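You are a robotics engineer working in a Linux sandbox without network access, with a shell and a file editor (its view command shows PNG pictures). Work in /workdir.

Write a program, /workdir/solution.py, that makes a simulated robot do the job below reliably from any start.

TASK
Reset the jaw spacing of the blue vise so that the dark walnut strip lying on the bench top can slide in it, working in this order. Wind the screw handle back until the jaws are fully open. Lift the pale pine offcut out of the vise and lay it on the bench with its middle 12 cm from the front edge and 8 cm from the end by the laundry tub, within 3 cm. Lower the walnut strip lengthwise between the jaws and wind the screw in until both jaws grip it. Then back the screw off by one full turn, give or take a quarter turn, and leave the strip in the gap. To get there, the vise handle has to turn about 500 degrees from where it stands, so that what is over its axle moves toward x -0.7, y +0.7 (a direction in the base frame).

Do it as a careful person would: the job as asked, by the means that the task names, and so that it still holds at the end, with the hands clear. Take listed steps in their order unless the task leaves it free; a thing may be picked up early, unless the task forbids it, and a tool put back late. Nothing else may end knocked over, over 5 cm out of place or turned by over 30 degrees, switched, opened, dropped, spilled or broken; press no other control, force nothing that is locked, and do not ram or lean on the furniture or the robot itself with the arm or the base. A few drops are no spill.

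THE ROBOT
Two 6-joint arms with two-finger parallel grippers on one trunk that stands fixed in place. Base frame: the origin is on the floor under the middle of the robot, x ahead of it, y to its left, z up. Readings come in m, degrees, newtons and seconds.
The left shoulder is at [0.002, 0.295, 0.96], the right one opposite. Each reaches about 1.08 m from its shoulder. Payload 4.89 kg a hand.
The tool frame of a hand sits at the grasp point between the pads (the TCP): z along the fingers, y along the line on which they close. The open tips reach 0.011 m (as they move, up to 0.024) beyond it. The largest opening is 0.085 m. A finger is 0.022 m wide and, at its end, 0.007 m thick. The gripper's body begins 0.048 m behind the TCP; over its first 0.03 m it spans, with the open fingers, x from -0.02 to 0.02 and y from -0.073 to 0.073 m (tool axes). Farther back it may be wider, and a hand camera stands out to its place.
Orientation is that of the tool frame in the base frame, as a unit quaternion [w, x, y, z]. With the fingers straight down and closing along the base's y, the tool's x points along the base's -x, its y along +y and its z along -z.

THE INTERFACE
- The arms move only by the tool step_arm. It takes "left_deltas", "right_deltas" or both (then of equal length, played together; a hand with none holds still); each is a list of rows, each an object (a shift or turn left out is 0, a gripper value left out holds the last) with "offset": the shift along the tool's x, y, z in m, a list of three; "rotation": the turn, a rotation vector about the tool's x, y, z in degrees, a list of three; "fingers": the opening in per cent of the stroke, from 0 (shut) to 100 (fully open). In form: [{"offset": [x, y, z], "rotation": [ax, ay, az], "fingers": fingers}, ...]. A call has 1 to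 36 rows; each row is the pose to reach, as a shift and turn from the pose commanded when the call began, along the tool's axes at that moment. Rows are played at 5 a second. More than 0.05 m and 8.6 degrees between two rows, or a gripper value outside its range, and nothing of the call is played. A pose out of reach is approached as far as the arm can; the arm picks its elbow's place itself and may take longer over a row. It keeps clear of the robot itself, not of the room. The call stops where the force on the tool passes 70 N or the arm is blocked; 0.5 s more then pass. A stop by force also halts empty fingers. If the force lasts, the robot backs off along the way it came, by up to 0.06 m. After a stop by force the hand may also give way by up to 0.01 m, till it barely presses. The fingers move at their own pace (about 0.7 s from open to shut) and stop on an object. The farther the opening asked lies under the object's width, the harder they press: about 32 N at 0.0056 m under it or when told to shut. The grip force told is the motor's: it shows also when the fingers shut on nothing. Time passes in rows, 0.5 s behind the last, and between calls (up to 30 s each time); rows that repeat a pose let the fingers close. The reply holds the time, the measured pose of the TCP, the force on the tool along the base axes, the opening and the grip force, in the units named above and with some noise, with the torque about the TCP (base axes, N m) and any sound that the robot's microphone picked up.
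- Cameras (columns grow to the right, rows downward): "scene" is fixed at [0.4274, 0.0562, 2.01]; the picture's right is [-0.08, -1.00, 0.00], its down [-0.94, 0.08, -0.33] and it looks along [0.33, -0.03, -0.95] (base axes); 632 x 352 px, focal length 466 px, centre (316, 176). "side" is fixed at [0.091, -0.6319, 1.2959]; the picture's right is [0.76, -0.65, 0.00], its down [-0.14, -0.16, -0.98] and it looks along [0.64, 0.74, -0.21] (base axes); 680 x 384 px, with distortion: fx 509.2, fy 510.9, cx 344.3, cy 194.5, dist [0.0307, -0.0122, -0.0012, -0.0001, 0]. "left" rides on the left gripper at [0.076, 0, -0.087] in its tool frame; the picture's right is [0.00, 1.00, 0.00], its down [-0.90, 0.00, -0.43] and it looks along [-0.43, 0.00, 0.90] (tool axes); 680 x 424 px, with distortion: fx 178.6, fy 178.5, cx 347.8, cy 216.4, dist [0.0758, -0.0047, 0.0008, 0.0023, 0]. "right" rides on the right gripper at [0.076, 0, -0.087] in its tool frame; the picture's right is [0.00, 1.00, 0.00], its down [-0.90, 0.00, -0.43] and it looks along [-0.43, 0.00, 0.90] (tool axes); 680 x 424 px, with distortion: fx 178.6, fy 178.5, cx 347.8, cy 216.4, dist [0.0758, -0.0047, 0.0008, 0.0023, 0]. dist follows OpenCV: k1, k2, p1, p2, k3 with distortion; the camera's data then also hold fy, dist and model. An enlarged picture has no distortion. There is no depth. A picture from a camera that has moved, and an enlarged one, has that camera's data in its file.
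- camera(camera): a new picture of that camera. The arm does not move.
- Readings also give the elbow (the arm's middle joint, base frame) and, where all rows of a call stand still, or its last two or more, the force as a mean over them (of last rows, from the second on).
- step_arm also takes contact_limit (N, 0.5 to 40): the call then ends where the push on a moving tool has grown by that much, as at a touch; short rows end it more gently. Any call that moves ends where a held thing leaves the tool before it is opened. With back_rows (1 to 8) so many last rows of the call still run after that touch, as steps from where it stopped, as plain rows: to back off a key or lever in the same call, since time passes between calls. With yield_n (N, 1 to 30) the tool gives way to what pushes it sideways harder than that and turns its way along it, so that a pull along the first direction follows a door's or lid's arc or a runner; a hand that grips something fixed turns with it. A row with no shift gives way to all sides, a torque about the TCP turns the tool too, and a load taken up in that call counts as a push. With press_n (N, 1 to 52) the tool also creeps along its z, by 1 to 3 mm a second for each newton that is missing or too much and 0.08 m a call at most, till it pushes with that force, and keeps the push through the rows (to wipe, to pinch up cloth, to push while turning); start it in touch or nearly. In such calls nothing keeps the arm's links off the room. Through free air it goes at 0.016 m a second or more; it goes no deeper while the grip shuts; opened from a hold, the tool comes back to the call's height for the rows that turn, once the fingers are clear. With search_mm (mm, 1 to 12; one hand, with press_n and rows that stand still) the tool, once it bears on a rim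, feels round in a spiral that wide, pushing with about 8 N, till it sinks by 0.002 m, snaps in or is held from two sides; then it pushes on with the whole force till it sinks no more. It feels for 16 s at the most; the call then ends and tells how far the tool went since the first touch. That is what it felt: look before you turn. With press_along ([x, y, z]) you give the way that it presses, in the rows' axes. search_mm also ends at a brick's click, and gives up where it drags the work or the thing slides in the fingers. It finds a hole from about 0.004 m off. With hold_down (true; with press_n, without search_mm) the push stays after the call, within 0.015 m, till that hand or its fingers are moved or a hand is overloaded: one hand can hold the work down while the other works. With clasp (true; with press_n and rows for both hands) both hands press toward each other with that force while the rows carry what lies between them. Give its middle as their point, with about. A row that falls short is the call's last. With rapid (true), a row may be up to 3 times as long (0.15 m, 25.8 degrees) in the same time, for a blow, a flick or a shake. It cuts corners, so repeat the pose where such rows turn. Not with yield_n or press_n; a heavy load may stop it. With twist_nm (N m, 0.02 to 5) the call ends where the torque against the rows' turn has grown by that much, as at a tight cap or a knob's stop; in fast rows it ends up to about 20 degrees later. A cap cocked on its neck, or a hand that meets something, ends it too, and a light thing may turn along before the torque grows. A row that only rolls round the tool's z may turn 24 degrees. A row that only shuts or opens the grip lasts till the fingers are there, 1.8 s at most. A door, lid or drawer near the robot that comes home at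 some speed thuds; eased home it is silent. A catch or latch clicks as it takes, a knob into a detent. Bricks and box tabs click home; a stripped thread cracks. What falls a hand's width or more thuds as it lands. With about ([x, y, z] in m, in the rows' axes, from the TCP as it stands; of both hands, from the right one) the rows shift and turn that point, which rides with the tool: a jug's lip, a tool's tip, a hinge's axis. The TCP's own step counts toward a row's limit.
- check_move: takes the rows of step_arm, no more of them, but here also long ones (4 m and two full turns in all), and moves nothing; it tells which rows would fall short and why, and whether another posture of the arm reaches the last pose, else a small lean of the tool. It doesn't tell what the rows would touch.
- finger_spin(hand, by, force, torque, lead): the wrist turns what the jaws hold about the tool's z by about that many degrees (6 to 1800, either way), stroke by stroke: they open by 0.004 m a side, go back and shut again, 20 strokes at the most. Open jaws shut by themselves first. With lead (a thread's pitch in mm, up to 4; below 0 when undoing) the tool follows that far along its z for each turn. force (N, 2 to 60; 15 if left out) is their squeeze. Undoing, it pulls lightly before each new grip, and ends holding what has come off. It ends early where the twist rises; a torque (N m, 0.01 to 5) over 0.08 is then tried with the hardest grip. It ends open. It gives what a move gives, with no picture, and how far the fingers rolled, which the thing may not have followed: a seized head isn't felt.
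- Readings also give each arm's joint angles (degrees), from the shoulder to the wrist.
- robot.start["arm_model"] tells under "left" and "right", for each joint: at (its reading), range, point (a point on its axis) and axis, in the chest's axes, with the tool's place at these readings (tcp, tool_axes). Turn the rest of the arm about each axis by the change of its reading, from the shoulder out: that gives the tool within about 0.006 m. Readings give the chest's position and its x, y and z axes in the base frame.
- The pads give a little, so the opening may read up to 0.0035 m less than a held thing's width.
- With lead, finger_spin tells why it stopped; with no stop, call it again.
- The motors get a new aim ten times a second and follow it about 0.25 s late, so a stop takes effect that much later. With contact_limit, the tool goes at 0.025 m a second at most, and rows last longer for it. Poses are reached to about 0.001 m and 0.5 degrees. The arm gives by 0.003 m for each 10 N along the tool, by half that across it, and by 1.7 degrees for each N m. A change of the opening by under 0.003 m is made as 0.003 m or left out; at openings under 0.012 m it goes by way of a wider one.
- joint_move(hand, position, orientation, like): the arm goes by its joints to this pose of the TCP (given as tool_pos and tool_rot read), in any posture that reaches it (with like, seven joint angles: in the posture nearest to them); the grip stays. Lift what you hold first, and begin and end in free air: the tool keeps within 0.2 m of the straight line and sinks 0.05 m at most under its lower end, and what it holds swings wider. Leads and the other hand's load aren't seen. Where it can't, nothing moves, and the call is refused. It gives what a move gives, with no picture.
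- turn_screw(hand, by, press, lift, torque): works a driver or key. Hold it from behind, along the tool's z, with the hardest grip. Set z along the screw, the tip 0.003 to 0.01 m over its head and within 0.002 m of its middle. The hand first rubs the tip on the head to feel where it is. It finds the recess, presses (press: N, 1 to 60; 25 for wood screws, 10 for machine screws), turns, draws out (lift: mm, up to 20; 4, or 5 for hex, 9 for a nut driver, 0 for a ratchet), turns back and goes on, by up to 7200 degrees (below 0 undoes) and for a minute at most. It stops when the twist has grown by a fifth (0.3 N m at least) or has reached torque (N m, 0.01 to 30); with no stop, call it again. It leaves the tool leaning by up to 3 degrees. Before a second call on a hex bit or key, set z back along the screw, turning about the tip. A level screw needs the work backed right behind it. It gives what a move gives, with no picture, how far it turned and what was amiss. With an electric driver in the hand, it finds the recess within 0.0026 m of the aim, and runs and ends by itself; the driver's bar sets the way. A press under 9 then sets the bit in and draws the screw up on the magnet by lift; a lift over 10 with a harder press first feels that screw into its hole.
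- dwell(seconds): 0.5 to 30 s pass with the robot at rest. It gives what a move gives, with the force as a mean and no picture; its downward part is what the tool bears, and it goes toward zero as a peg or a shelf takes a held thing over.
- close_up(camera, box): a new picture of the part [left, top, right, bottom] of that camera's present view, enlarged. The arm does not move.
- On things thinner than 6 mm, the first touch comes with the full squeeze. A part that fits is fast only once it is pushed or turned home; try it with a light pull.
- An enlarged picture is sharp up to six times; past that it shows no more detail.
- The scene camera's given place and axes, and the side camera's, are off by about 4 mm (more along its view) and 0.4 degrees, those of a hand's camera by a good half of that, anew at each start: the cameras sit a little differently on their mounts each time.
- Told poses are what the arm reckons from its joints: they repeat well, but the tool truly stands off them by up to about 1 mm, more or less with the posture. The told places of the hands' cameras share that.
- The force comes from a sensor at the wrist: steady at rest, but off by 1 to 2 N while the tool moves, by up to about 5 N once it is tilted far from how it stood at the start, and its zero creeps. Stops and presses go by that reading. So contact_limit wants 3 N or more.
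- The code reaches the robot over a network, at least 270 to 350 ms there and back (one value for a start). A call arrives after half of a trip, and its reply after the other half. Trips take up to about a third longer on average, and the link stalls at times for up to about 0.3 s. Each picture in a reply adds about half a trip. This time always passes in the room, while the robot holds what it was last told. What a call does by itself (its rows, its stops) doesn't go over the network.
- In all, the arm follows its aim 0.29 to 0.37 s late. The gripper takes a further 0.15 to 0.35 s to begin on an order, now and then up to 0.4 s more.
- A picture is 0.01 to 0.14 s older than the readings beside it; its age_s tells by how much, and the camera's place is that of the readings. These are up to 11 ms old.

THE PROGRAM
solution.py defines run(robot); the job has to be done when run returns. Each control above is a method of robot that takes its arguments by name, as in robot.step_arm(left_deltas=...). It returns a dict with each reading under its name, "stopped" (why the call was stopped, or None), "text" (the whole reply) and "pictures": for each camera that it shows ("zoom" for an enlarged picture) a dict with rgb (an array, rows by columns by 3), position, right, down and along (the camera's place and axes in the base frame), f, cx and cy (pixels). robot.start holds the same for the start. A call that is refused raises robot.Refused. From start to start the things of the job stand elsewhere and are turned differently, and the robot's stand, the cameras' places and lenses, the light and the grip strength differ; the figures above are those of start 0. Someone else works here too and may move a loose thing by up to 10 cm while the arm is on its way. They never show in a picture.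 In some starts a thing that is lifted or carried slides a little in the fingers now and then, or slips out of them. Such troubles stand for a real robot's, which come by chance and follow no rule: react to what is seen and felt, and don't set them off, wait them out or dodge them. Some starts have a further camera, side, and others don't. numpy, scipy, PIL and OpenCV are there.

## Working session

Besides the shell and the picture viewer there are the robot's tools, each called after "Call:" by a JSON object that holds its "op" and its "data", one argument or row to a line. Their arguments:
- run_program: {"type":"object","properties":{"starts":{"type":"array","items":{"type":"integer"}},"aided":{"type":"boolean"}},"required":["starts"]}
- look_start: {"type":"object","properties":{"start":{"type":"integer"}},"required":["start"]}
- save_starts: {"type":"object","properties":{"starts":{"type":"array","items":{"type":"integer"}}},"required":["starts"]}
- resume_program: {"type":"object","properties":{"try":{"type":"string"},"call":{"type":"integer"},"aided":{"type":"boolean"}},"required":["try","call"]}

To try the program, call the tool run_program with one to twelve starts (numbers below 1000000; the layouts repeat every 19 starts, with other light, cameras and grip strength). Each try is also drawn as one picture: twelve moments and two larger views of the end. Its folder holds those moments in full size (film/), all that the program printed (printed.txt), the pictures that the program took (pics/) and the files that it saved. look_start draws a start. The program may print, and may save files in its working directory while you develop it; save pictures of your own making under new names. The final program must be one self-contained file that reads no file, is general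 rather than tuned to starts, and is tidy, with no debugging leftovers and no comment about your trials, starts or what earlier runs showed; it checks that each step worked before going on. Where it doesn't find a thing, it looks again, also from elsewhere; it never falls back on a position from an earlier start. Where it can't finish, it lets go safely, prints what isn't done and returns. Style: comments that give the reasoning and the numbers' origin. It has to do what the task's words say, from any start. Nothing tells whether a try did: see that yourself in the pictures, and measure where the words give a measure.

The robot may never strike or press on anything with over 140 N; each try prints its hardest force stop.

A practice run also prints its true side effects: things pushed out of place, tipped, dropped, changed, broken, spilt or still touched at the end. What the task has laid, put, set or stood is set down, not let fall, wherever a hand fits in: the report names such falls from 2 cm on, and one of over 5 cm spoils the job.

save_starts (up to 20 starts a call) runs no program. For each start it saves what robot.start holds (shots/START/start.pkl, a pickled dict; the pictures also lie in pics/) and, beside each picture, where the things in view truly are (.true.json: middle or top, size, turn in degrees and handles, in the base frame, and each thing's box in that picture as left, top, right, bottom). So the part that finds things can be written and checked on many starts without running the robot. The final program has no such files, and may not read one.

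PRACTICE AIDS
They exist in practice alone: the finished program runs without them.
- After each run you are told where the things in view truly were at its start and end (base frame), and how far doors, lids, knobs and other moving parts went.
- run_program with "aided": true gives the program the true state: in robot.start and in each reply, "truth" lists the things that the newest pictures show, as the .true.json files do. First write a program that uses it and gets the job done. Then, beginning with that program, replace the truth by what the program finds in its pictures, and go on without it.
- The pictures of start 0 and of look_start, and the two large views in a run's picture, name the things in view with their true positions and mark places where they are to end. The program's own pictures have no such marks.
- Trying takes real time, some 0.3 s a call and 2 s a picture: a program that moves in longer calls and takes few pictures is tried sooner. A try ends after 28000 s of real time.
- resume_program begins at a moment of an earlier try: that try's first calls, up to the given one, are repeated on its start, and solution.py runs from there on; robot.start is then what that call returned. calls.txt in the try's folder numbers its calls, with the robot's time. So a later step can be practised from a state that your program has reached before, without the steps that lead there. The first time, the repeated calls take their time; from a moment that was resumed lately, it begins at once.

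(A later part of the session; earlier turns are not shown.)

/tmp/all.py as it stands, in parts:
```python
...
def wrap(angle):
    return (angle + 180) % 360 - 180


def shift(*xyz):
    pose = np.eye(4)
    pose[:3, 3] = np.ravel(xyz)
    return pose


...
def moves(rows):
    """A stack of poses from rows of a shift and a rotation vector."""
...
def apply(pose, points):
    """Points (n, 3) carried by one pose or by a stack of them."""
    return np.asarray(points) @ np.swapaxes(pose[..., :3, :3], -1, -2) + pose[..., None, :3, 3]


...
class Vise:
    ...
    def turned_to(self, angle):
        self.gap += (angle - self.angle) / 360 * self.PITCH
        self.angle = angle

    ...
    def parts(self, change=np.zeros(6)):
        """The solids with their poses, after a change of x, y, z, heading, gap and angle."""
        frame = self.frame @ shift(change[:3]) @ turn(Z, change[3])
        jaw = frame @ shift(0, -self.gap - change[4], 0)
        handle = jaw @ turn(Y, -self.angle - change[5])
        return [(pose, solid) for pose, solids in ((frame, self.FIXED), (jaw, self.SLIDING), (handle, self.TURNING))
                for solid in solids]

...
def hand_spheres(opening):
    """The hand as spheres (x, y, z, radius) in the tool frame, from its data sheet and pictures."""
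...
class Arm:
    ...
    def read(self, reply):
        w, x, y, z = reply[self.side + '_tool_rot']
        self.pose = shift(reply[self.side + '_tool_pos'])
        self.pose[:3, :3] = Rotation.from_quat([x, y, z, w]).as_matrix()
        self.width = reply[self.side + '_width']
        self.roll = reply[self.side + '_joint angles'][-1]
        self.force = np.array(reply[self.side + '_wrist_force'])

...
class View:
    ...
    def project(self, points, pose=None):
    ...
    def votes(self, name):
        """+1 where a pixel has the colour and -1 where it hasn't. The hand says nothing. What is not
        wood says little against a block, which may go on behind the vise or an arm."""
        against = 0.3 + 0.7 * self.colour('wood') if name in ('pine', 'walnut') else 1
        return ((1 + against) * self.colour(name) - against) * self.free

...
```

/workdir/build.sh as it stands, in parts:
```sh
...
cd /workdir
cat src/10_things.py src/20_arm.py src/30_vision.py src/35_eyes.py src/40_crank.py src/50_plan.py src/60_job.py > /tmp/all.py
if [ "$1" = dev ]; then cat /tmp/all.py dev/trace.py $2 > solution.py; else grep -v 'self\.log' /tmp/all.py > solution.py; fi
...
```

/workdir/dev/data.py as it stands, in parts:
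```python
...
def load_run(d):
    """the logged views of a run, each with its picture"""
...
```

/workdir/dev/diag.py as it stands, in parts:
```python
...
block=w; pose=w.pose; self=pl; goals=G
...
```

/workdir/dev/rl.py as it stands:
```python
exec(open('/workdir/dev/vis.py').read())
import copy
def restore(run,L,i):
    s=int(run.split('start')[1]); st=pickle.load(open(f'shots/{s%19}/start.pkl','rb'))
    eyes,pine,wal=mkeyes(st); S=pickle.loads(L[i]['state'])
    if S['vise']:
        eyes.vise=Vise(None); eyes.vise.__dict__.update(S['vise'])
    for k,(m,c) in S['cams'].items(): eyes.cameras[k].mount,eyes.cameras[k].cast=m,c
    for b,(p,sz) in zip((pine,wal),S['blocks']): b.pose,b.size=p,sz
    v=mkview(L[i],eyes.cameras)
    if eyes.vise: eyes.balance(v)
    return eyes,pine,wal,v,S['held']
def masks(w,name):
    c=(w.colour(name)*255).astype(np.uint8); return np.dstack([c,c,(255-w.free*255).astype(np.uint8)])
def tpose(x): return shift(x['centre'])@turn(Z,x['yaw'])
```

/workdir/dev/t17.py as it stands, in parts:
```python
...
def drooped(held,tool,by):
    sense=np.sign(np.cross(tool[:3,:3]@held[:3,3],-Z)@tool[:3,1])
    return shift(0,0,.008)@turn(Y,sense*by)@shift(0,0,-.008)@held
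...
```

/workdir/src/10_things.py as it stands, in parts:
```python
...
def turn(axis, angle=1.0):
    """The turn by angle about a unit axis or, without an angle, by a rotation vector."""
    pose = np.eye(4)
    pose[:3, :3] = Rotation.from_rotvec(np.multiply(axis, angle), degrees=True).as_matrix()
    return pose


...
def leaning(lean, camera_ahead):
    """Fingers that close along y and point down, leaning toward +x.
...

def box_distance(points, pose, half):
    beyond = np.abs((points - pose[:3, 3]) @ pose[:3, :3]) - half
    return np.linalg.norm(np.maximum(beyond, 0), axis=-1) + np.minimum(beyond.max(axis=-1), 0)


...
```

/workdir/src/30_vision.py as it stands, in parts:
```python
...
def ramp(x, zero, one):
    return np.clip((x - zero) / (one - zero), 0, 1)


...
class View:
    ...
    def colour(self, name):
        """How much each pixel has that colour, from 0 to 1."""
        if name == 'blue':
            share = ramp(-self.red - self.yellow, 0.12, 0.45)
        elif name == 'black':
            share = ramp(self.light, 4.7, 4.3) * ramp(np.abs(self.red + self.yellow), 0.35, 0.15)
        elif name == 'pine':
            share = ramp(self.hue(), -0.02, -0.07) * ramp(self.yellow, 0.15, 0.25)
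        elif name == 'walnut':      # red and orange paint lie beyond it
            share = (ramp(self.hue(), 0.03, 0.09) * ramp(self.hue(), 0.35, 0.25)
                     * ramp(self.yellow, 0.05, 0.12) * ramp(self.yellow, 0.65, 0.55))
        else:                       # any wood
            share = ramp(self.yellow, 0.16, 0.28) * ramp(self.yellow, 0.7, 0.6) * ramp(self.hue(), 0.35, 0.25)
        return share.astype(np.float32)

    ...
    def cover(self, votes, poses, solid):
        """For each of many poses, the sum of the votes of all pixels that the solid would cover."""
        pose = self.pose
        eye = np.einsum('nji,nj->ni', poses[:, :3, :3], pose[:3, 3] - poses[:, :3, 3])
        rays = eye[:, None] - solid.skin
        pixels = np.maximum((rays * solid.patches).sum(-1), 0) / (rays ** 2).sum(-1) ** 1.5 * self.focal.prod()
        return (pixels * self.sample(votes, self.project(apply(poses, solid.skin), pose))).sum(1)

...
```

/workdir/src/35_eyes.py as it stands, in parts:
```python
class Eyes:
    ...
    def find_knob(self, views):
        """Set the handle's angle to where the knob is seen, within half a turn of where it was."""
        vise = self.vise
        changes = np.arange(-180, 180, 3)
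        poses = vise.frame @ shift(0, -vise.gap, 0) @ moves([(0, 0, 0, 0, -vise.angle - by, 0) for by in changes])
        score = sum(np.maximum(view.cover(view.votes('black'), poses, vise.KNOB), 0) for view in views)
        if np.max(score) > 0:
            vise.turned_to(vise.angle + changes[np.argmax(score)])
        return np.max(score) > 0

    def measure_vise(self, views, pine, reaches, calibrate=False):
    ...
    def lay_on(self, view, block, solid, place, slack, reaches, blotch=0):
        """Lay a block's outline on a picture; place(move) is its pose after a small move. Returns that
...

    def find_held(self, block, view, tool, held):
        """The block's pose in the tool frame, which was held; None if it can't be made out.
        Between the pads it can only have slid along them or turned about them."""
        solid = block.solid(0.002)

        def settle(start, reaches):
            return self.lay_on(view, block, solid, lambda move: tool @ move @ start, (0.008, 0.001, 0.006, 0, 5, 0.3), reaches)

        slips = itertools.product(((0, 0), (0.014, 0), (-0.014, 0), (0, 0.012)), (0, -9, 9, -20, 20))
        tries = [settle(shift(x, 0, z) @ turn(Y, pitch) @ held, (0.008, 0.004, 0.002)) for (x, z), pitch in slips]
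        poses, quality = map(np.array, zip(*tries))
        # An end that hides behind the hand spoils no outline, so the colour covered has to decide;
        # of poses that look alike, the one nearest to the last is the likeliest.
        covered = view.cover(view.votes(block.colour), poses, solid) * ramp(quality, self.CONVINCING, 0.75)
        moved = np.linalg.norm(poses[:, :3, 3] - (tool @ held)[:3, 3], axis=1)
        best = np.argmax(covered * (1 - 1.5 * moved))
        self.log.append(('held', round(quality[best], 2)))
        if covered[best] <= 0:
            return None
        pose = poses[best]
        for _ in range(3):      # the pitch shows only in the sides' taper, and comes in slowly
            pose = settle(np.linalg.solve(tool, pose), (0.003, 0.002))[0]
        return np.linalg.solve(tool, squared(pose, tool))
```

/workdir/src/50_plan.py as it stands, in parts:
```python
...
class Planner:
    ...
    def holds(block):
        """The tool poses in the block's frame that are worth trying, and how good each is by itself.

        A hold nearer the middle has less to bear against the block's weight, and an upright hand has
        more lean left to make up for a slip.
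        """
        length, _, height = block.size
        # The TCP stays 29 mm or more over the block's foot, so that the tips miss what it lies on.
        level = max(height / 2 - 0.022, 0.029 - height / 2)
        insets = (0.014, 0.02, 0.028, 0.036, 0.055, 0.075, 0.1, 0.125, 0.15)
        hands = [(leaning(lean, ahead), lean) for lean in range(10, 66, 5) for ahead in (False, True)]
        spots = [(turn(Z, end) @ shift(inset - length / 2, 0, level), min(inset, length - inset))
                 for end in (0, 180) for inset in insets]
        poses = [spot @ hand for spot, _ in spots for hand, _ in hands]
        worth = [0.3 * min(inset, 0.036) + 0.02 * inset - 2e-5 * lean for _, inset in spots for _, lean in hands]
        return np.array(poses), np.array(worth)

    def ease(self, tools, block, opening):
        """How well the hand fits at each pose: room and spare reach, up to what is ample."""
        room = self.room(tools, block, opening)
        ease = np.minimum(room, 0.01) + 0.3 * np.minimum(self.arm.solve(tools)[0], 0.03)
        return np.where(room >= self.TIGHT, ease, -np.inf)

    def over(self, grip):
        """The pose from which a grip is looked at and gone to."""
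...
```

View /workdir/dev/a.png

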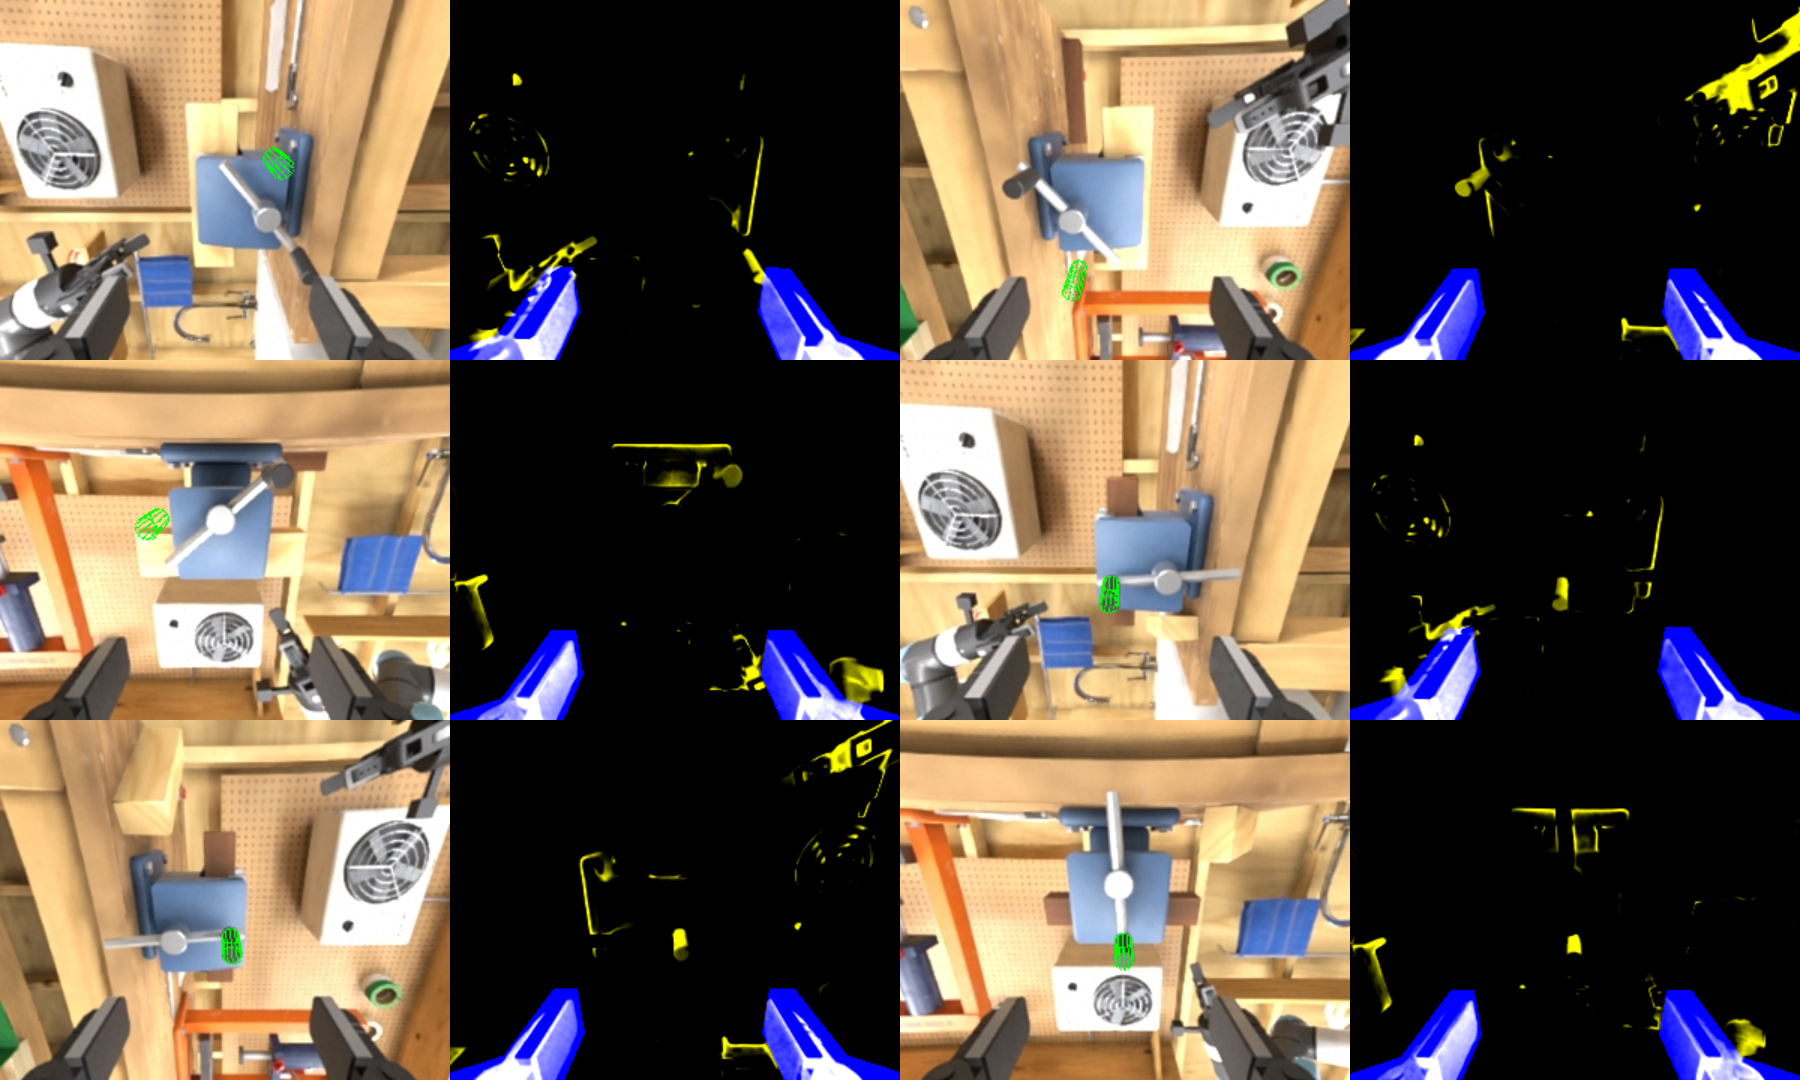

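```bash
cd /workdir; cat > dev/t18.py <<'E'
exec(open('/workdir/dev/rl.py').read())
for run in sorted(glob.glob('runs/019*')+glob.glob('runs/020*')):
    L=load_run(run)
    idx=[i for i,v in enumerate(L) if v['tag']=='survey']
    e0=restore(run,L,idx[-1]+1)[0]
    for i,v in enumerate(L):
        if i==0 or (v['camera']!='right' and v['tag']!='survey'): continue
        eyes,pine,wal,w,held=restore(run,L,i)
        if v['tag']=='survey':
            eyes.vise=copy.deepcopy(e0.vise); eyes.vise.turned_to(-140); w.camera.mount=e0.cameras[v['camera']].mount
        vise=eyes.vise; P=[p for p in vise.parts() if p[1] is vise.KNOB][0]
        m=np.zeros(w.light.shape,np.uint8); cv2.fillConvexPoly(m,cv2.convexHull(w.project(apply(P[0],P[1].edge)).round().astype(np.int32)),1)
        m=cv2.erode(m,np.ones((3,3)))*(w.free>0)>0
        if m.sum()<10: continue
        f=w.light[w.free>0]
        print(run[5:],i,v['camera'],m.sum(),'knob',np.percentile(w.light[m],[10,50,90]).round(2),'sat',np.percentile((w.red+w.yellow)[m],[10,50,90]).round(2),'pic',np.percentile(f,[50,90]).round(2),'rel',(np.percentile(w.light[m],[50,90])-np.median(f)).round(2))
E
python dev/t18.py
```

```text
019_start0 1 left 812 knob [3.85 4.25 4.63] sat [-0.02  0.01  0.09] pic [4.98 5.38] rel [-0.73 -0.35]
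019_start0 2 left 250 knob [3.97 4.4  4.51] sat [-0.02  0.01  0.08] pic [4.65 5.11] rel [-0.26 -0.14]
019_start0 3 left 265 knob [4.14 4.4  4.53] sat [-0.02  0.    0.04] pic [4.64 5.26] rel [-0.24 -0.11]
019_start0 4 right 199 knob [4.07 4.2  4.56] sat [0.03 0.08 0.28] pic [4.78 5.21] rel [-0.58 -0.22]
019_start0 5 right 270 knob [4.1  4.17 4.41] sat [0.04 0.1  0.3 ] pic [4.82 5.22] rel [-0.66 -0.42]
019_start0 6 right 232 knob [4.39 4.42 4.58] sat [0.02 0.06 0.24] pic [5.18 5.53] rel [-0.75 -0.59]
019_start0 7 left 783 knob [3.73 4.3  4.5 ] sat [-0.01  0.01  0.1 ] pic [4.63 5.2 ] rel [-0.33 -0.12]
019_start0 24 right 222 knob [4.17 4.37 4.59] sat [-0.12  0.01  0.11] pic [4.88 5.3 ] rel [-0.51 -0.29]
019_start0 25 right 227 knob [4.04 4.45 4.67] sat [-0.18 -0.04  0.01] pic [4.92 5.32] rel [-0.47 -0.25]
019_start0 26 right 225 knob [3.99 4.43 4.76] sat [-0.11 -0.01  0.14] pic [5.11 5.47] rel [-0.68 -0.35]
019_start14 1 left 1323 knob [3.77 4.18 4.59] sat [-0.    0.03  0.11] pic [4.91 5.32] rel [-0.73 -0.32]
019_start14 2 left 268 knob [4.1  4.44 4.58] sat [0.01 0.04 0.08] pic [4.69 5.15] rel [-0.25 -0.11]
019_start14 3 left 287 knob [4.28 4.47 4.6 ] sat [-0.    0.02  0.06] pic [4.71 5.3 ] rel [-0.25 -0.11]
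019_start14 4 right 223 knob [4.   4.11 4.58] sat [-0.04  0.    0.19] pic [4.77 5.18] rel [-0.66 -0.19]
019_start14 5 right 289 knob [4.1  4.14 4.42] sat [-0.03  0.03  0.19] pic [4.81 5.21] rel [-0.67 -0.39]
019_start14 6 right 265 knob [4.29 4.33 4.61] sat [-0.04 -0.02  0.16] pic [5.06 5.43] rel [-0.73 -0.45]
019_start14 7 left 691 knob [3.94 4.44 4.68] sat [-0.01  0.02  0.1 ] pic [4.79 5.34] rel [-0.35 -0.11]
019_start3 1 left 961 knob [3.93 4.32 4.67] sat [-0.01  0.01  0.09] pic [5.08 5.48] rel [-0.76 -0.41]
019_start3 2 left 214 knob [4.12 4.47 4.6 ] sat [-0.01  0.01  0.07] pic [4.79 5.23] rel [-0.32 -0.19]
019_start3 3 left 213 knob [4.13 4.39 4.55] sat [-0.01  0.01  0.05] pic [4.72 5.29] rel [-0.33 -0.17]
019_start3 4 right 198 knob [4.09 4.23 4.61] sat [0.09 0.13 0.36] pic [4.85 5.27] rel [-0.62 -0.24]
019_start3 5 right 280 knob [4.2  4.26 4.51] sat [0.08 0.17 0.33] pic [4.93 5.34] rel [-0.66 -0.42]
019_start3 6 right 244 knob [4.36 4.41 4.59] sat [0.06 0.1  0.22] pic [5.15 5.51] rel [-0.74 -0.56]
019_start3 7 left 770 knob [3.89 4.46 4.67] sat [-0.02  0.01  0.09] pic [4.8  5.37] rel [-0.34 -0.13]
019_start3 25 right 228 knob [4.14 4.38 4.62] sat [-0.04  0.08  0.14] pic [4.93 5.34] rel [-0.55 -0.31]
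019_start3 26 right 230 knob [4.06 4.44 4.61] sat [-0.09  0.03  0.08] pic [4.94 5.34] rel [-0.49 -0.32]
019_start3 27 right 223 knob [4.03 4.41 4.83] sat [-0.05  0.04  0.16] pic [5.2  5.55] rel [-0.79 -0.37]
020_start14 1 left 1312 knob [3.77 4.18 4.59] sat [-0.    0.03  0.11] pic [4.91 5.32] rel [-0.73 -0.33]
020_start14 2 left 286 knob [4.14 4.46 4.64] sat [-0.    0.04  0.09] pic [4.69 5.15] rel [-0.23 -0.05]
020_start14 3 left 285 knob [4.26 4.46 4.68] sat [-0.    0.02  0.06] pic [4.71 5.3 ] rel [-0.25 -0.02]
020_start14 4 right 229 knob [4.01 4.12 4.57] sat [-0.03  0.01  0.21] pic [4.77 5.19] rel [-0.65 -0.21]
020_start14 5 right 297 knob [4.1  4.13 4.37] sat [-0.02  0.04  0.19] pic [4.81 5.21] rel [-0.67 -0.44]
020_start14 6 right 258 knob [4.25 4.32 4.56] sat [-0.04 -0.02  0.12] pic [5.06 5.43] rel [-0.74 -0.5 ]
020_start14 7 left 669 knob [3.95 4.45 4.68] sat [-0.    0.03  0.11] pic [4.78 5.34] rel [-0.33 -0.1 ]
020_start14 23 right 238 knob [4.09 4.3  4.57] sat [-0.15 -0.03  0.02] pic [4.87 5.27] rel [-0.57 -0.3 ]
020_start14 24 right 239 knob [4.   4.4  4.55] sat [-0.2  -0.07 -0.03] pic [4.9 5.3] rel [-0.5  -0.36]
020_start14 25 right 240 knob [3.92 4.29 4.72] sat [-0.17 -0.06  0.05] pic [5.08 5.45] rel [-0.79 -0.36]
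020_start5 1 left 613 knob [3.72 4.13 4.5 ] sat [-0.05 -0.01  0.06] pic [4.84 5.26] rel [-0.71 -0.34]
020_start5 2 left 290 knob [4.04 4.46 4.58] sat [-0.05 -0.02  0.06] pic [4.71 5.15] rel [-0.25 -0.13]
020_start5 3 left 310 knob [4.2  4.46 4.63] sat [-0.04 -0.01  0.02] pic [4.71 5.28] rel [-0.26 -0.08]
020_start5 4 right 204 knob [3.96 4.09 4.53] sat [0.03 0.08 0.27] pic [4.7  5.14] rel [-0.61 -0.17]
020_start5 5 right 279 knob [4.17 4.23 4.44] sat [0.04 0.1  0.32] pic [4.88 5.28] rel [-0.65 -0.44]
020_start5 6 right 260 knob [4.24 4.29 4.46] sat [0.02 0.05 0.23] pic [5.04 5.42] rel [-0.75 -0.59]
020_start5 7 left 864 knob [3.79 4.34 4.56] sat [-0.04 -0.01  0.06] pic [4.68 5.24] rel [-0.34 -0.12]
020_start5 25 right 227 knob [4.07 4.25 4.51] sat [-0.11  0.02  0.05] pic [4.8  5.22] rel [-0.55 -0.3 ]
020_start5 26 right 219 knob [3.98 4.36 4.53] sat [-0.15 -0.01  0.03] pic [4.83 5.23] rel [-0.47 -0.29]
020_start5 27 right 227 knob [3.92 4.32 4.7 ] sat [-0.09 -0.01  0.12] pic [5.06 5.44] rel [-0.74 -0.36]
020_start6 1 left 832 knob [3.8  4.17 4.56] sat [0.01 0.04 0.12] pic [4.92 5.33] rel [-0.75 -0.36]
020_start6 2 left 257 knob [4.16 4.42 4.56] sat [0.01 0.04 0.11] pic [4.65 5.12] rel [-0.23 -0.1 ]
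020_start6 3 left 276 knob [4.3  4.5  4.64] sat [0.01 0.03 0.07] pic [4.74 5.34] rel [-0.24 -0.1 ]
020_start6 4 right 220 knob [3.86 3.97 4.45] sat [0.09 0.12 0.3 ] pic [4.63 5.05] rel [-0.66 -0.18]
020_start6 5 right 300 knob [3.99 4.04 4.27] sat [0.09 0.17 0.33] pic [4.71 5.12] rel [-0.67 -0.45]
020_start6 6 right 288 knob [4.12 4.17 4.36] sat [0.07 0.13 0.32] pic [4.95 5.32] rel [-0.78 -0.58]
020_start6 7 left 929 knob [3.74 4.27 4.45] sat [0.01 0.04 0.12] pic [4.62 5.17] rel [-0.35 -0.17]
020_start6 22 right 233 knob [4.   4.22 4.44] sat [-0.01  0.09  0.16] pic [4.77 5.18] rel [-0.55 -0.33]
020_start6 23 right 234 knob [3.86 4.25 4.4 ] sat [-0.07  0.05  0.09] pic [4.77 5.17] rel [-0.53 -0.37]
020_start6 24 right 234 knob [3.76 4.13 4.57] sat [-0.02  0.04  0.17] pic [4.92 5.3 ] rel [-0.79 -0.35]
020_start7 1 left 857 knob [3.67 4.07 4.45] sat [-0.    0.04  0.12] pic [4.82 5.26] rel [-0.75 -0.37]
020_start7 2 left 257 knob [4.03 4.39 4.5 ] sat [-0.01  0.02  0.1 ] pic [4.68 5.13] rel [-0.29 -0.19]
020_start7 3 left 242 knob [4.   4.26 4.42] sat [0.   0.02 0.07] pic [4.6  5.18] rel [-0.35 -0.19]
020_start7 4 right 188 knob [3.93 4.08 4.57] sat [-0.01  0.06  0.26] pic [4.69 5.12] rel [-0.61 -0.12]
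020_start7 5 right 293 knob [4.04 4.12 4.34] sat [-0.    0.07  0.23] pic [4.77 5.17] rel [-0.65 -0.43]
020_start7 6 right 281 knob [4.12 4.19 4.49] sat [-0.01  0.03  0.21] pic [4.95 5.34] rel [-0.76 -0.47]
020_start7 7 left 869 knob [3.79 4.39 4.58] sat [-0.    0.02  0.12] pic [4.71 5.28] rel [-0.32 -0.12]
020_start7 28 right 232 knob [3.99 4.18 4.46] sat [-0.12 -0.    0.06] pic [4.72 5.14] rel [-0.54 -0.26]
020_start7 29 right 224 knob [3.91 4.36 4.56] sat [-0.17 -0.03  0.03] pic [4.87 5.27] rel [-0.52 -0.31]
020_start7 30 right 228 knob [3.83 4.24 4.66] sat [-0.11 -0.02  0.09] pic [5.01 5.39] rel [-0.77 -0.35]
020_start8 1 left 823 knob [3.66 4.06 4.68] sat [-0.04  0.    0.06] pic [4.89 5.27] rel [-0.83 -0.21]
020_start8 2 left 225 knob [4.07 4.38 4.55] sat [-0.04 -0.02  0.02] pic [4.71 5.16] rel [-0.33 -0.15]
020_start8 3 left 226 knob [4.09 4.35 4.6 ] sat [-0.04 -0.02  0.01] pic [4.66 5.26] rel [-0.31 -0.06]
020_start8 4 right 221 knob [4.25 4.36 4.82] sat [0.03 0.08 0.28] pic [4.98 5.41] rel [-0.62 -0.16]
020_start8 5 right 274 knob [4.4  4.45 4.67] sat [0.03 0.1  0.29] pic [5.08 5.5 ] rel [-0.64 -0.41]
020_start8 6 right 252 knob [4.5  4.56 4.7 ] sat [0.02 0.05 0.26] pic [5.33 5.57] rel [-0.77 -0.63]
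020_start8 7 left 879 knob [3.75 4.32 4.53] sat [-0.04 -0.02  0.06] pic [4.71 5.25] rel [-0.39 -0.18]
020_start8 22 right 220 knob [4.27 4.51 4.86] sat [-0.09  0.02  0.07] pic [5.   5.43] rel [-0.49 -0.14]
020_start8 23 right 217 knob [4.14 4.56 4.86] sat [-0.15 -0.    0.03] pic [5.02 5.44] rel [-0.46 -0.16]
020_start8 24 right 216 knob [4.15 4.58 5.  ] sat [-0.06  0.01  0.12] pic [5.32 5.57] rel [-0.74 -0.32]
020_start8 25 right 221 knob [4.25 4.5  4.83] sat [-0.08  0.02  0.07] pic [4.98 5.42] rel [-0.49 -0.15]
020_start8 26 right 217 knob [4.14 4.56 4.82] sat [-0.14  0.    0.03] pic [5.03 5.44] rel [-0.47 -0.22]
020_start8 27 right 229 knob [4.03 4.49 4.91] sat [-0.04  0.01  0.15] pic [5.21 5.56] rel [-0.72 -0.3 ]
020_start9 1 left 617 knob [3.91 4.28 4.69] sat [-0.03  0.01  0.08] pic [5.03 5.44] rel [-0.75 -0.34]
020_start9 2 left 248 knob [4.12 4.49 4.62] sat [-0.03 -0.    0.07] pic [4.8  5.23] rel [-0.31 -0.18]
020_start9 3 left 254 knob [4.24 4.46 4.68] sat [-0.02 -0.01  0.02] pic [4.73 5.31] rel [-0.27 -0.05]
020_start9 4 right 193 knob [3.98 4.13 4.57] sat [-0.01  0.05  0.26] pic [4.75 5.17] rel [-0.62 -0.18]
020_start9 5 right 282 knob [4.14 4.19 4.42] sat [0.01 0.07 0.21] pic [4.86 5.26] rel [-0.67 -0.44]
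020_start9 6 right 259 knob [4.15 4.21 4.4 ] sat [-0.    0.03  0.19] pic [4.98 5.35] rel [-0.77 -0.58]
020_start9 7 left 901 knob [3.84 4.39 4.58] sat [-0.04 -0.02  0.07] pic [4.74 5.29] rel [-0.34 -0.15]
020_start9 24 right 227 knob [4.02 4.23 4.52] sat [-0.11  0.01  0.06] pic [4.77 5.18] rel [-0.54 -0.25]
020_start9 25 right 228 knob [3.89 4.28 4.46] sat [-0.13 -0.01  0.02] pic [4.78 5.18] rel [-0.5  -0.32]
020_start9 26 right 223 knob [3.77 4.16 4.63] sat [-0.12 -0.02  0.1 ] pic [4.99 5.35] rel [-0.83 -0.36]
```

```bash
cd /workdir; python - <<'E'
import re
p='src/30_vision.py'; s=open(p).read()
s=s.replace("""            share = ramp(self.light, 4.7, 4.3) * ramp(np.abs(self.red + self.yellow), 0.35, 0.15)
""","""            darker = np.percentile(self.light, 90) - self.light     # the exposure differs between cameras
            share = ramp(darker, 0.55, 0.85) * ramp(np.abs(self.red + self.yellow), 0.4, 0.2)
""")
open(p,'w').write(s)
E
cat > dev/t18.py <<'E'
exec(open('/workdir/dev/rl.py').read())
for run in sorted(glob.glob('runs/019*')+glob.glob('runs/020*')):
    L=load_run(run)
    idx=[i for i,v in enumerate(L) if v['camera']=='right']
    for k in range(0,len(idx),3):
        ws=[]
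        for i in idx[k:k+3]:
            eyes,pine,wal,w,held=restore(run,L,i); ws.append(w)
        vise=eyes.vise
        changes=np.arange(-180,180,3)
        poses = vise.frame @ shift(0, -vise.gap, 0) @ moves([(0, 0, 0, 0, -vise.angle - by, 0) for by in changes])
        a=sum(w.cover(w.colour('black')*w.free,poses,vise.KNOB) for w in ws); b=sum(w.cover(w.free,poses,vise.KNOB) for w in ws)
        f=a/b; j=np.argmax(f); far=np.abs(wrap(changes-changes[j]))>25
        print(run[5:],idx[k],'%.1f'%(vise.angle+changes[j]),'%.2f'%f[j],'second %.2f at %.0f'%(f[far].max(),vise.angle+changes[far][f[far].argmax()]))
E
python dev/t18.py
```

```text
019_start0 4 -137.1 0.74 second 0.15 at -164
019_start0 24 95.2 0.75 second 0.15 at 242
019_start14 4 -137.9 0.86 second 0.11 at -165
019_start3 4 -132.8 0.71 second 0.16 at -160
019_start3 25 94.5 0.78 second 0.19 at 242
020_start14 4 -140.1 0.86 second 0.10 at -113
020_start14 23 96.2 0.80 second 0.12 at 240
020_start5 4 -136.7 0.71 second 0.15 at -164
020_start5 25 94.1 0.79 second 0.16 at 241
020_start6 4 -139.9 0.70 second 0.16 at -65
020_start6 22 96.2 0.81 second 0.19 at 240
020_start7 4 -135.4 0.69 second 0.15 at -162
020_start7 28 94.1 0.79 second 0.14 at 241
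020_start8 4 -138.3 0.76 second 0.14 at -111
020_start8 22 94.5 0.72 second 0.15 at -73
020_start8 25 94.5 0.74 second 0.15 at 242
020_start9 4 -140.4 0.77 second 0.12 at -167
020_start9 24 94.8 0.80 second 0.12 at 242
```

```bash
cd /workdir; cat > solution.py <<'E'
def run(robot):
    r=robot.start; print(r['left_width'], r['left_tool_pos'], r['left_wrist_force'])
    r=robot.step_arm(left_deltas=[{'fingers':0},{'fingers':0}])
    print(r['left_width'], r['left_grip_force'], r['left_wrist_force'])
    robot.camera(camera='left')
E
```

```text
(no output)
```

Call:
{"op": "resume_program", "data": {
  "try": "020_start7",
  "call": 171
}}

```text
start 7: the program ran to its end; ended at 457 s after 2 calls; force stops 0; side effects: vise stock is still touched; picture: runs/021_start7/film.png
truly, at the start (base frame, m): vise handle middle [0.813, -0.161, 0.96], turned to 499.8 degrees (shut 0.0, open 2820.0); pine offcut middle [0.887, -0.103, 1.03], turned 135.0 degrees; machine bench front top [1.86, -0.969, 0.9], turned 135.0 degrees; walnut offcut middle [1.029, 0.118, 0.919], turned -43.0 degrees
truly, at the end (base frame, m): vise handle middle [0.817, -0.171, 0.985], turned to 265.7 degrees (shut 0.0, open 2820.0); pine offcut middle [0.889, 0.124, 0.93], turned 75.0 degrees; machine bench front top [1.86, -0.969, 0.9], turned 135.0 degrees; walnut offcut middle [0.881, -0.105, 1.019], turned -45.0 degrees; vise jaws top [0.884, -0.106, 1.0], turned -45.0 degrees; vise jaw middle [0.891, -0.099, 0.988], slid to 0.0044 (shut 0.0, open 0.047); third adjustable wrench jaw middle [1.008, 0.326, 0.907], slid to 0.0 (shut 0.0, open 0.027); second caliper slider middle [1.092, -0.093, 0.904], slid to -0.0 (shut 0.0, open 0.13); vernier caliper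 middle [1.125, -0.148, 0.904], turned -45.0 degrees; adjustable wrench middle [1.087, 0.378, 0.907], turned -135.0 degrees; wiping cloth middle [1.297, 0.0, 0.903], its own corners [[1.411, -0.004, 0.906], [1.304, 0.11, 0.903], [1.188, 0.005, 0.905], [1.295, -0.11, 0.903]], 100% lying open
truly, parts that move: vise handle turns from 0 (shut) to 2820 (open) degrees: 499.8 at the start, -0 to 624.7 on the way, 265.7 at the end; vise jaw slides from 0 (shut) to 47 (open) mm: 8.3 at the start, 0 to 10.4 on the way, 4.4 at the end; second caliper slider slides from 0 (shut) to 130 (open) mm: -0 at the start, -0 to -0 on the way, -0 at the end; third adjustable wrench jaw slides from 0 (shut) to 27 (open) mm: 0 at the start, 0 to 0 on the way, 0 at the end; air filter fan turns from 0 (shut) to 360 (open) degrees: -0 at the start, -0 to -0 on the way, -0 at the end
0.0621 [0.8782, 0.0859, 0.9363] [-2.3, -1.0, 0.6]
0.0507 35.8 [-2.4, -1.0, 0.6]
```

```bash
cd /workdir; cp -r src dev/src_020; python - <<'E'
def sub(p,a,b):
    s=open(p).read(); assert s.count(a)==1,(p,a,s.count(a)); open(p,'w').write(s.replace(a,b))

# ---- things
sub('src/10_things.py','''def box_distance(points, pose, half):''','''def drooped(held, angle):
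    """A block's pose in the tool frame once its weight has turned it about the middle of the pads."""
    pivot = apply(np.linalg.inv(held), [0.008 * Z])[0]
    return held @ shift(pivot) @ turn(Y, np.copysign(angle, -pivot[0])) @ shift(-pivot)


def box_distance(points, pose, half):''')

# ---- eyes
sub('src/35_eyes.py','''        score = sum(np.maximum(view.cover(view.votes('black'), poses, vise.KNOB), 0) for view in views)
        if np.max(score) > 0:
            vise.turned_to(vise.angle + changes[np.argmax(score)])
        return np.max(score) > 0
''','''        black = sum(view.cover(view.colour('black') * view.free, poses, vise.KNOB) for view in views)
        share = black / np.maximum(sum(view.cover(view.free, poses, vise.KNOB) for view in views), 100)
        found = np.max(share) > 0.4     # gloss leaves three quarters of the knob black; shadows come to a fifth
        if found:
            vise.turned_to(vise.angle + changes[np.argmax(share)])
        return found
''')
s=open('src/35_eyes.py').read()
s=s[:s.index('    def find_held(')]+'''    def find_droop(self, block, view, tool, held):
        """How far the block has sunk at its free end since it was held so; None if it isn't seen."""
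        solid, angles = block.solid(0.002), np.array([0, 4, 8, 12, 16, 21, 27, 34, 42, 50, 60])
        tries = [self.lay_on(view, block, solid, lambda move: tool @ move @ drooped(held, angle),
                             (0.0005, 0.0005, 0.0005, 0, 0.3, 0.3), (0.003, 0.002)) for angle in angles]
        poses, quality = map(np.array, zip(*tries))
        # An end that hides behind the hand spoils no outline, so the colour covered counts too. Too
        # little droop is mended by setting the block down, and too much isn't, so doubt goes to less.
        score = quality * view.cover(view.votes(block.colour), poses, solid) * 0.85 ** np.sqrt(angles / 4)
        best = np.argmax(score)
        self.log.append(('droop', (100 * quality).round().tolist()))
        return angles[best] if quality[best] > self.CONVINCING and score[best] > 0 else None
'''
open('src/35_eyes.py','w').write(s)

# ---- plan
sub('src/50_plan.py','''        length, _, height = block.size
        # The TCP stays 29 mm or more over the block's foot, so that the tips miss what it lies on.
        level = max(height / 2 - 0.022, 0.029 - height / 2)
        insets = (0.014, 0.02, 0.028, 0.036, 0.055, 0.075, 0.1, 0.125, 0.15)
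        hands = [(leaning(lean, ahead), lean) for lean in range(10, 66, 5) for ahead in (False, True)]
        spots = [(turn(Z, end) @ shift(inset - length / 2, 0, level), min(inset, length - inset))
                 for end in (0, 180) for inset in insets]
        poses = [spot @ hand for spot, _ in spots for hand, _ in hands]
        worth = [0.3 * min(inset, 0.036) + 0.02 * inset - 2e-5 * lean for _, inset in spots for _, lean in hands]
        return np.array(poses), np.array(worth)
''','''        length, _, height = block.size
        # The TCP stays 28 mm or more over the block's foot, so that the tips miss what it lies on.
        depths = [depth for depth in (0.022, 0.015, 0.009, 0.004) if height - depth > 0.028]
        # The hand's body has to miss the block too, and so do the links that swing in behind the pads.
        spheres = [sphere for sphere in hand_spheres(0) if sphere[1] == 0]
        spheres = np.array(spheres + [(x, 0, z, 0) for x in np.linspace(-0.02, 0.02, 9) for z in (-0.028, -0.04)])
        poses, worth = [], []
        for inset, lean, ahead in itertools.product((0.014, 0.02, 0.028, 0.036, 0.055, 0.075, 0.1, 0.125, 0.15),
                                                    range(10, 66, 5), (False, True)):
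            for depth in depths:
                hold = shift(inset - length / 2, 0, height / 2 - depth) @ leaning(lean, ahead)
                if (box_distance(apply(hold, spheres[:, :3]), np.eye(4), block.size / 2) > spheres[:, 3]).all():
                    arm = min(inset, length - inset)
                    poses += [hold, turn(Z, 180) @ hold]
                    worth += [0.3 * min(arm, 0.036) + 0.02 * arm + 0.4 * depth - 2e-5 * lean] * 2
                    break
        return np.array(poses), np.array(worth)
''')
sub('src/50_plan.py','''        A hold nearer the middle has less to bear against the block's weight, and an upright hand has
        more lean left to make up for a slip.
''','''        A hold nearer the middle has less to bear against the block's weight, a deeper one has more
        of the pads on it, and an upright hand has more lean left to make up for a slip.
''')
E
cat dev/plantest.py; cat dev/stub.py | head -50
```

```text
import pickle,json,time,sys
exec(''.join(open('/workdir/src/'+f).read() for f in('10_things.py','20_arm.py','40_crank.py','50_plan.py')))
class R: pass
def goals_w(vise,w): return [vise.frame@shift(dx,-vise.gap/2,vise.FLOOR+w.size[2]/2) for dx in(0,-0.004,-0.008,-0.012)]
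def desc(pl,g,pose):
    z=g[:3,2]; sp,roll,_,_=pl.arm.solve(g[None])
    return 'dir %.0f lean %.0f roll %.0f spare %.3f x %.3f'%(np.degrees(np.arctan2(z[1],z[0])),np.degrees(np.arccos(-z[2])),roll[0],sp[0],np.linalg.solve(pose,g)[0,3])
rng=np.random.default_rng(1); N=int(sys.argv[1])
for i in map(int,sys.argv[2:]):
    r=R(); r.start=pickle.load(open(f'/workdir/shots/{i}/start.pkl','rb'))
    T={x['name']:x for x in json.load(open(f'/workdir/shots/{i}/pics/000_scene.true.json'))['things']}
    arm=Arm(r,'left'); piv=np.array(T['vise handle']['pivot'])
    vise=Vise(shift(piv)@turn(Z,-45)@shift(0,0.1053,0)); vise.gap=0.0484; vise.front=0.52-0.5734; vise.end=0.45-(piv[0]-piv[1])*.7071
    pine=Block('pine',(0.22,0.038,0.06)); w=Block('walnut',(0.2,0.038,0.038))
    p0=shift(T['pine offcut']['centre'])@turn(Z,-45)@shift(0,-0.008,0); w0=w.pose=shift(T['walnut offcut']['centre'])@turn(Z,T['walnut offcut']['yaw'])
    pls=[Planner(arm,vise,[pine,w],m) for m in(0.003,0)]; pl=pls[0]; G=goals_w(vise,w)
    pine.pose=p0; gp=[pl.lying(pine,vise.end+0.08,vise.front+0.12,120)]
    g=pl.transfer(pine,pine.pose,gp); print(i,'pine '+(desc(pl,g[0],p0) if g is not None else 'NONE')); pine.pose=gp[0]
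    for k in range(N):
        t=time.time()
        while k:
            a=rng.uniform(0,6.28); d=rng.uniform(0.04,0.1); w.pose=shift(d*np.cos(a),d*np.sin(a),0)@w0@turn(Z,rng.uniform(-15,15))
            if pl.has_room(w,w.pose,0.008): break
        L=vise.local(w.pose); s='   u %.3f v %.3f h %.0f R %.3f'%(L[0,3]+.7,L[1,3]+.5734,heading(L)%180,np.linalg.norm((w.pose[:3,3]-arm.base)[:2]))
        for name in('transfer','relay','swing'):
            for p in pls:
                a=getattr(p,name)(w,w.pose,G)
                if a: break
            if a: break
        if not a: s+=' | NONE'
        elif name=='swing': s+=' | swing m%.3f '%p.margin+desc(pl,a[0],w.pose)+' by %.0f'%((len(a)-1)*2.5)
        else: s+=' | %s m%.3f '%(name,p.margin)+desc(pl,a[0],w.pose)+' to %s'%np.round(vise.local(a[1])[:2,3],3)
        print(s,'%.1fs'%(time.time()-t),flush=True)

import pickle
class Eyes:
    def __init__(self, robot, left, right):
        self.robot, self.arms, self.log, self.tag = robot, (left, right), [], ''
        self.T = {x['name']: x for x in robot.start['truth']}
        for n, p in robot.start['pictures'].items(): self.note(n, p, robot.start, 'start')
    def note(self, name, p, reply, tag):
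        self.log.append(dict(camera=name, tag=tag, pic={k: v for k, v in p.items() if k != 'rgb'}, sum=int(p['rgb'].astype(np.int64).sum()),
                             truth=reply.get('truth', []), poses=[a.pose for a in self.arms], widths=[a.width for a in self.arms], reply={k: v for k, v in reply.items() if k not in ('pictures', 'truth', 'text')}))
    def dump(self): pickle.dump(self.log, open('views.pkl', 'wb'))
    def look(self, arm):
        name = arm if isinstance(arm, str) else arm.side
        r = self.robot.camera(camera=name)
        self.note(name, r['pictures'][name], r, self.tag)
        return {x['name']: x for x in r.get('truth', [])}
    def find_vise(self):
        piv = np.array(self.T['vise handle']['pivot'])
        v = Vise(shift(piv) @ turn(Z, -45) @ shift(0, 0.1053, 0)); v.gap = 0.0401; v.angle = 720 - self.T['vise handle']['now']
        v.front = 0.52 - 0.5734; v.end = 0.45 - (piv[0] - piv[1]) * .7071
        return v
    def find(self, block, views):
        for v in views:
            x = v.get(block.name.split()[0] + ' offcut')
            if x:
                print('   ', block.name[:4], x['centre'], x['yaw'], x['tilt'], x.get('foot_top_z'))
                pose = shift(x['centre']) @ turn(Z, x['yaw'])
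                if block.pose is not None and pose[:3, 0] @ block.pose[:3, 0] < 0: pose = pose @ turn(Z, 180)
                block.pose = pose
                return True
        return False
    def left_t(self): return self.log[-1]['reply'].get('t')
    def in_hand(self, block, view, held):
        tool = self.arms[0].pose
        block.pose = tool @ held
        self.find(block, [view])
        x = view.get(block.name.split()[0] + ' offcut')
        if x and x['tilt']:
            # the sign of the tilt: the TCP stays at about the same level in the block
            c = [block.pose @ turn(Y, s * x['tilt']) for s in (-1, 1)]
            block.pose = min(c, key=lambda p: abs(np.linalg.solve(p, tool)[2, 3] - np.linalg.inv(held)[2, 3]))
        return np.linalg.solve(tool, block.pose)
```

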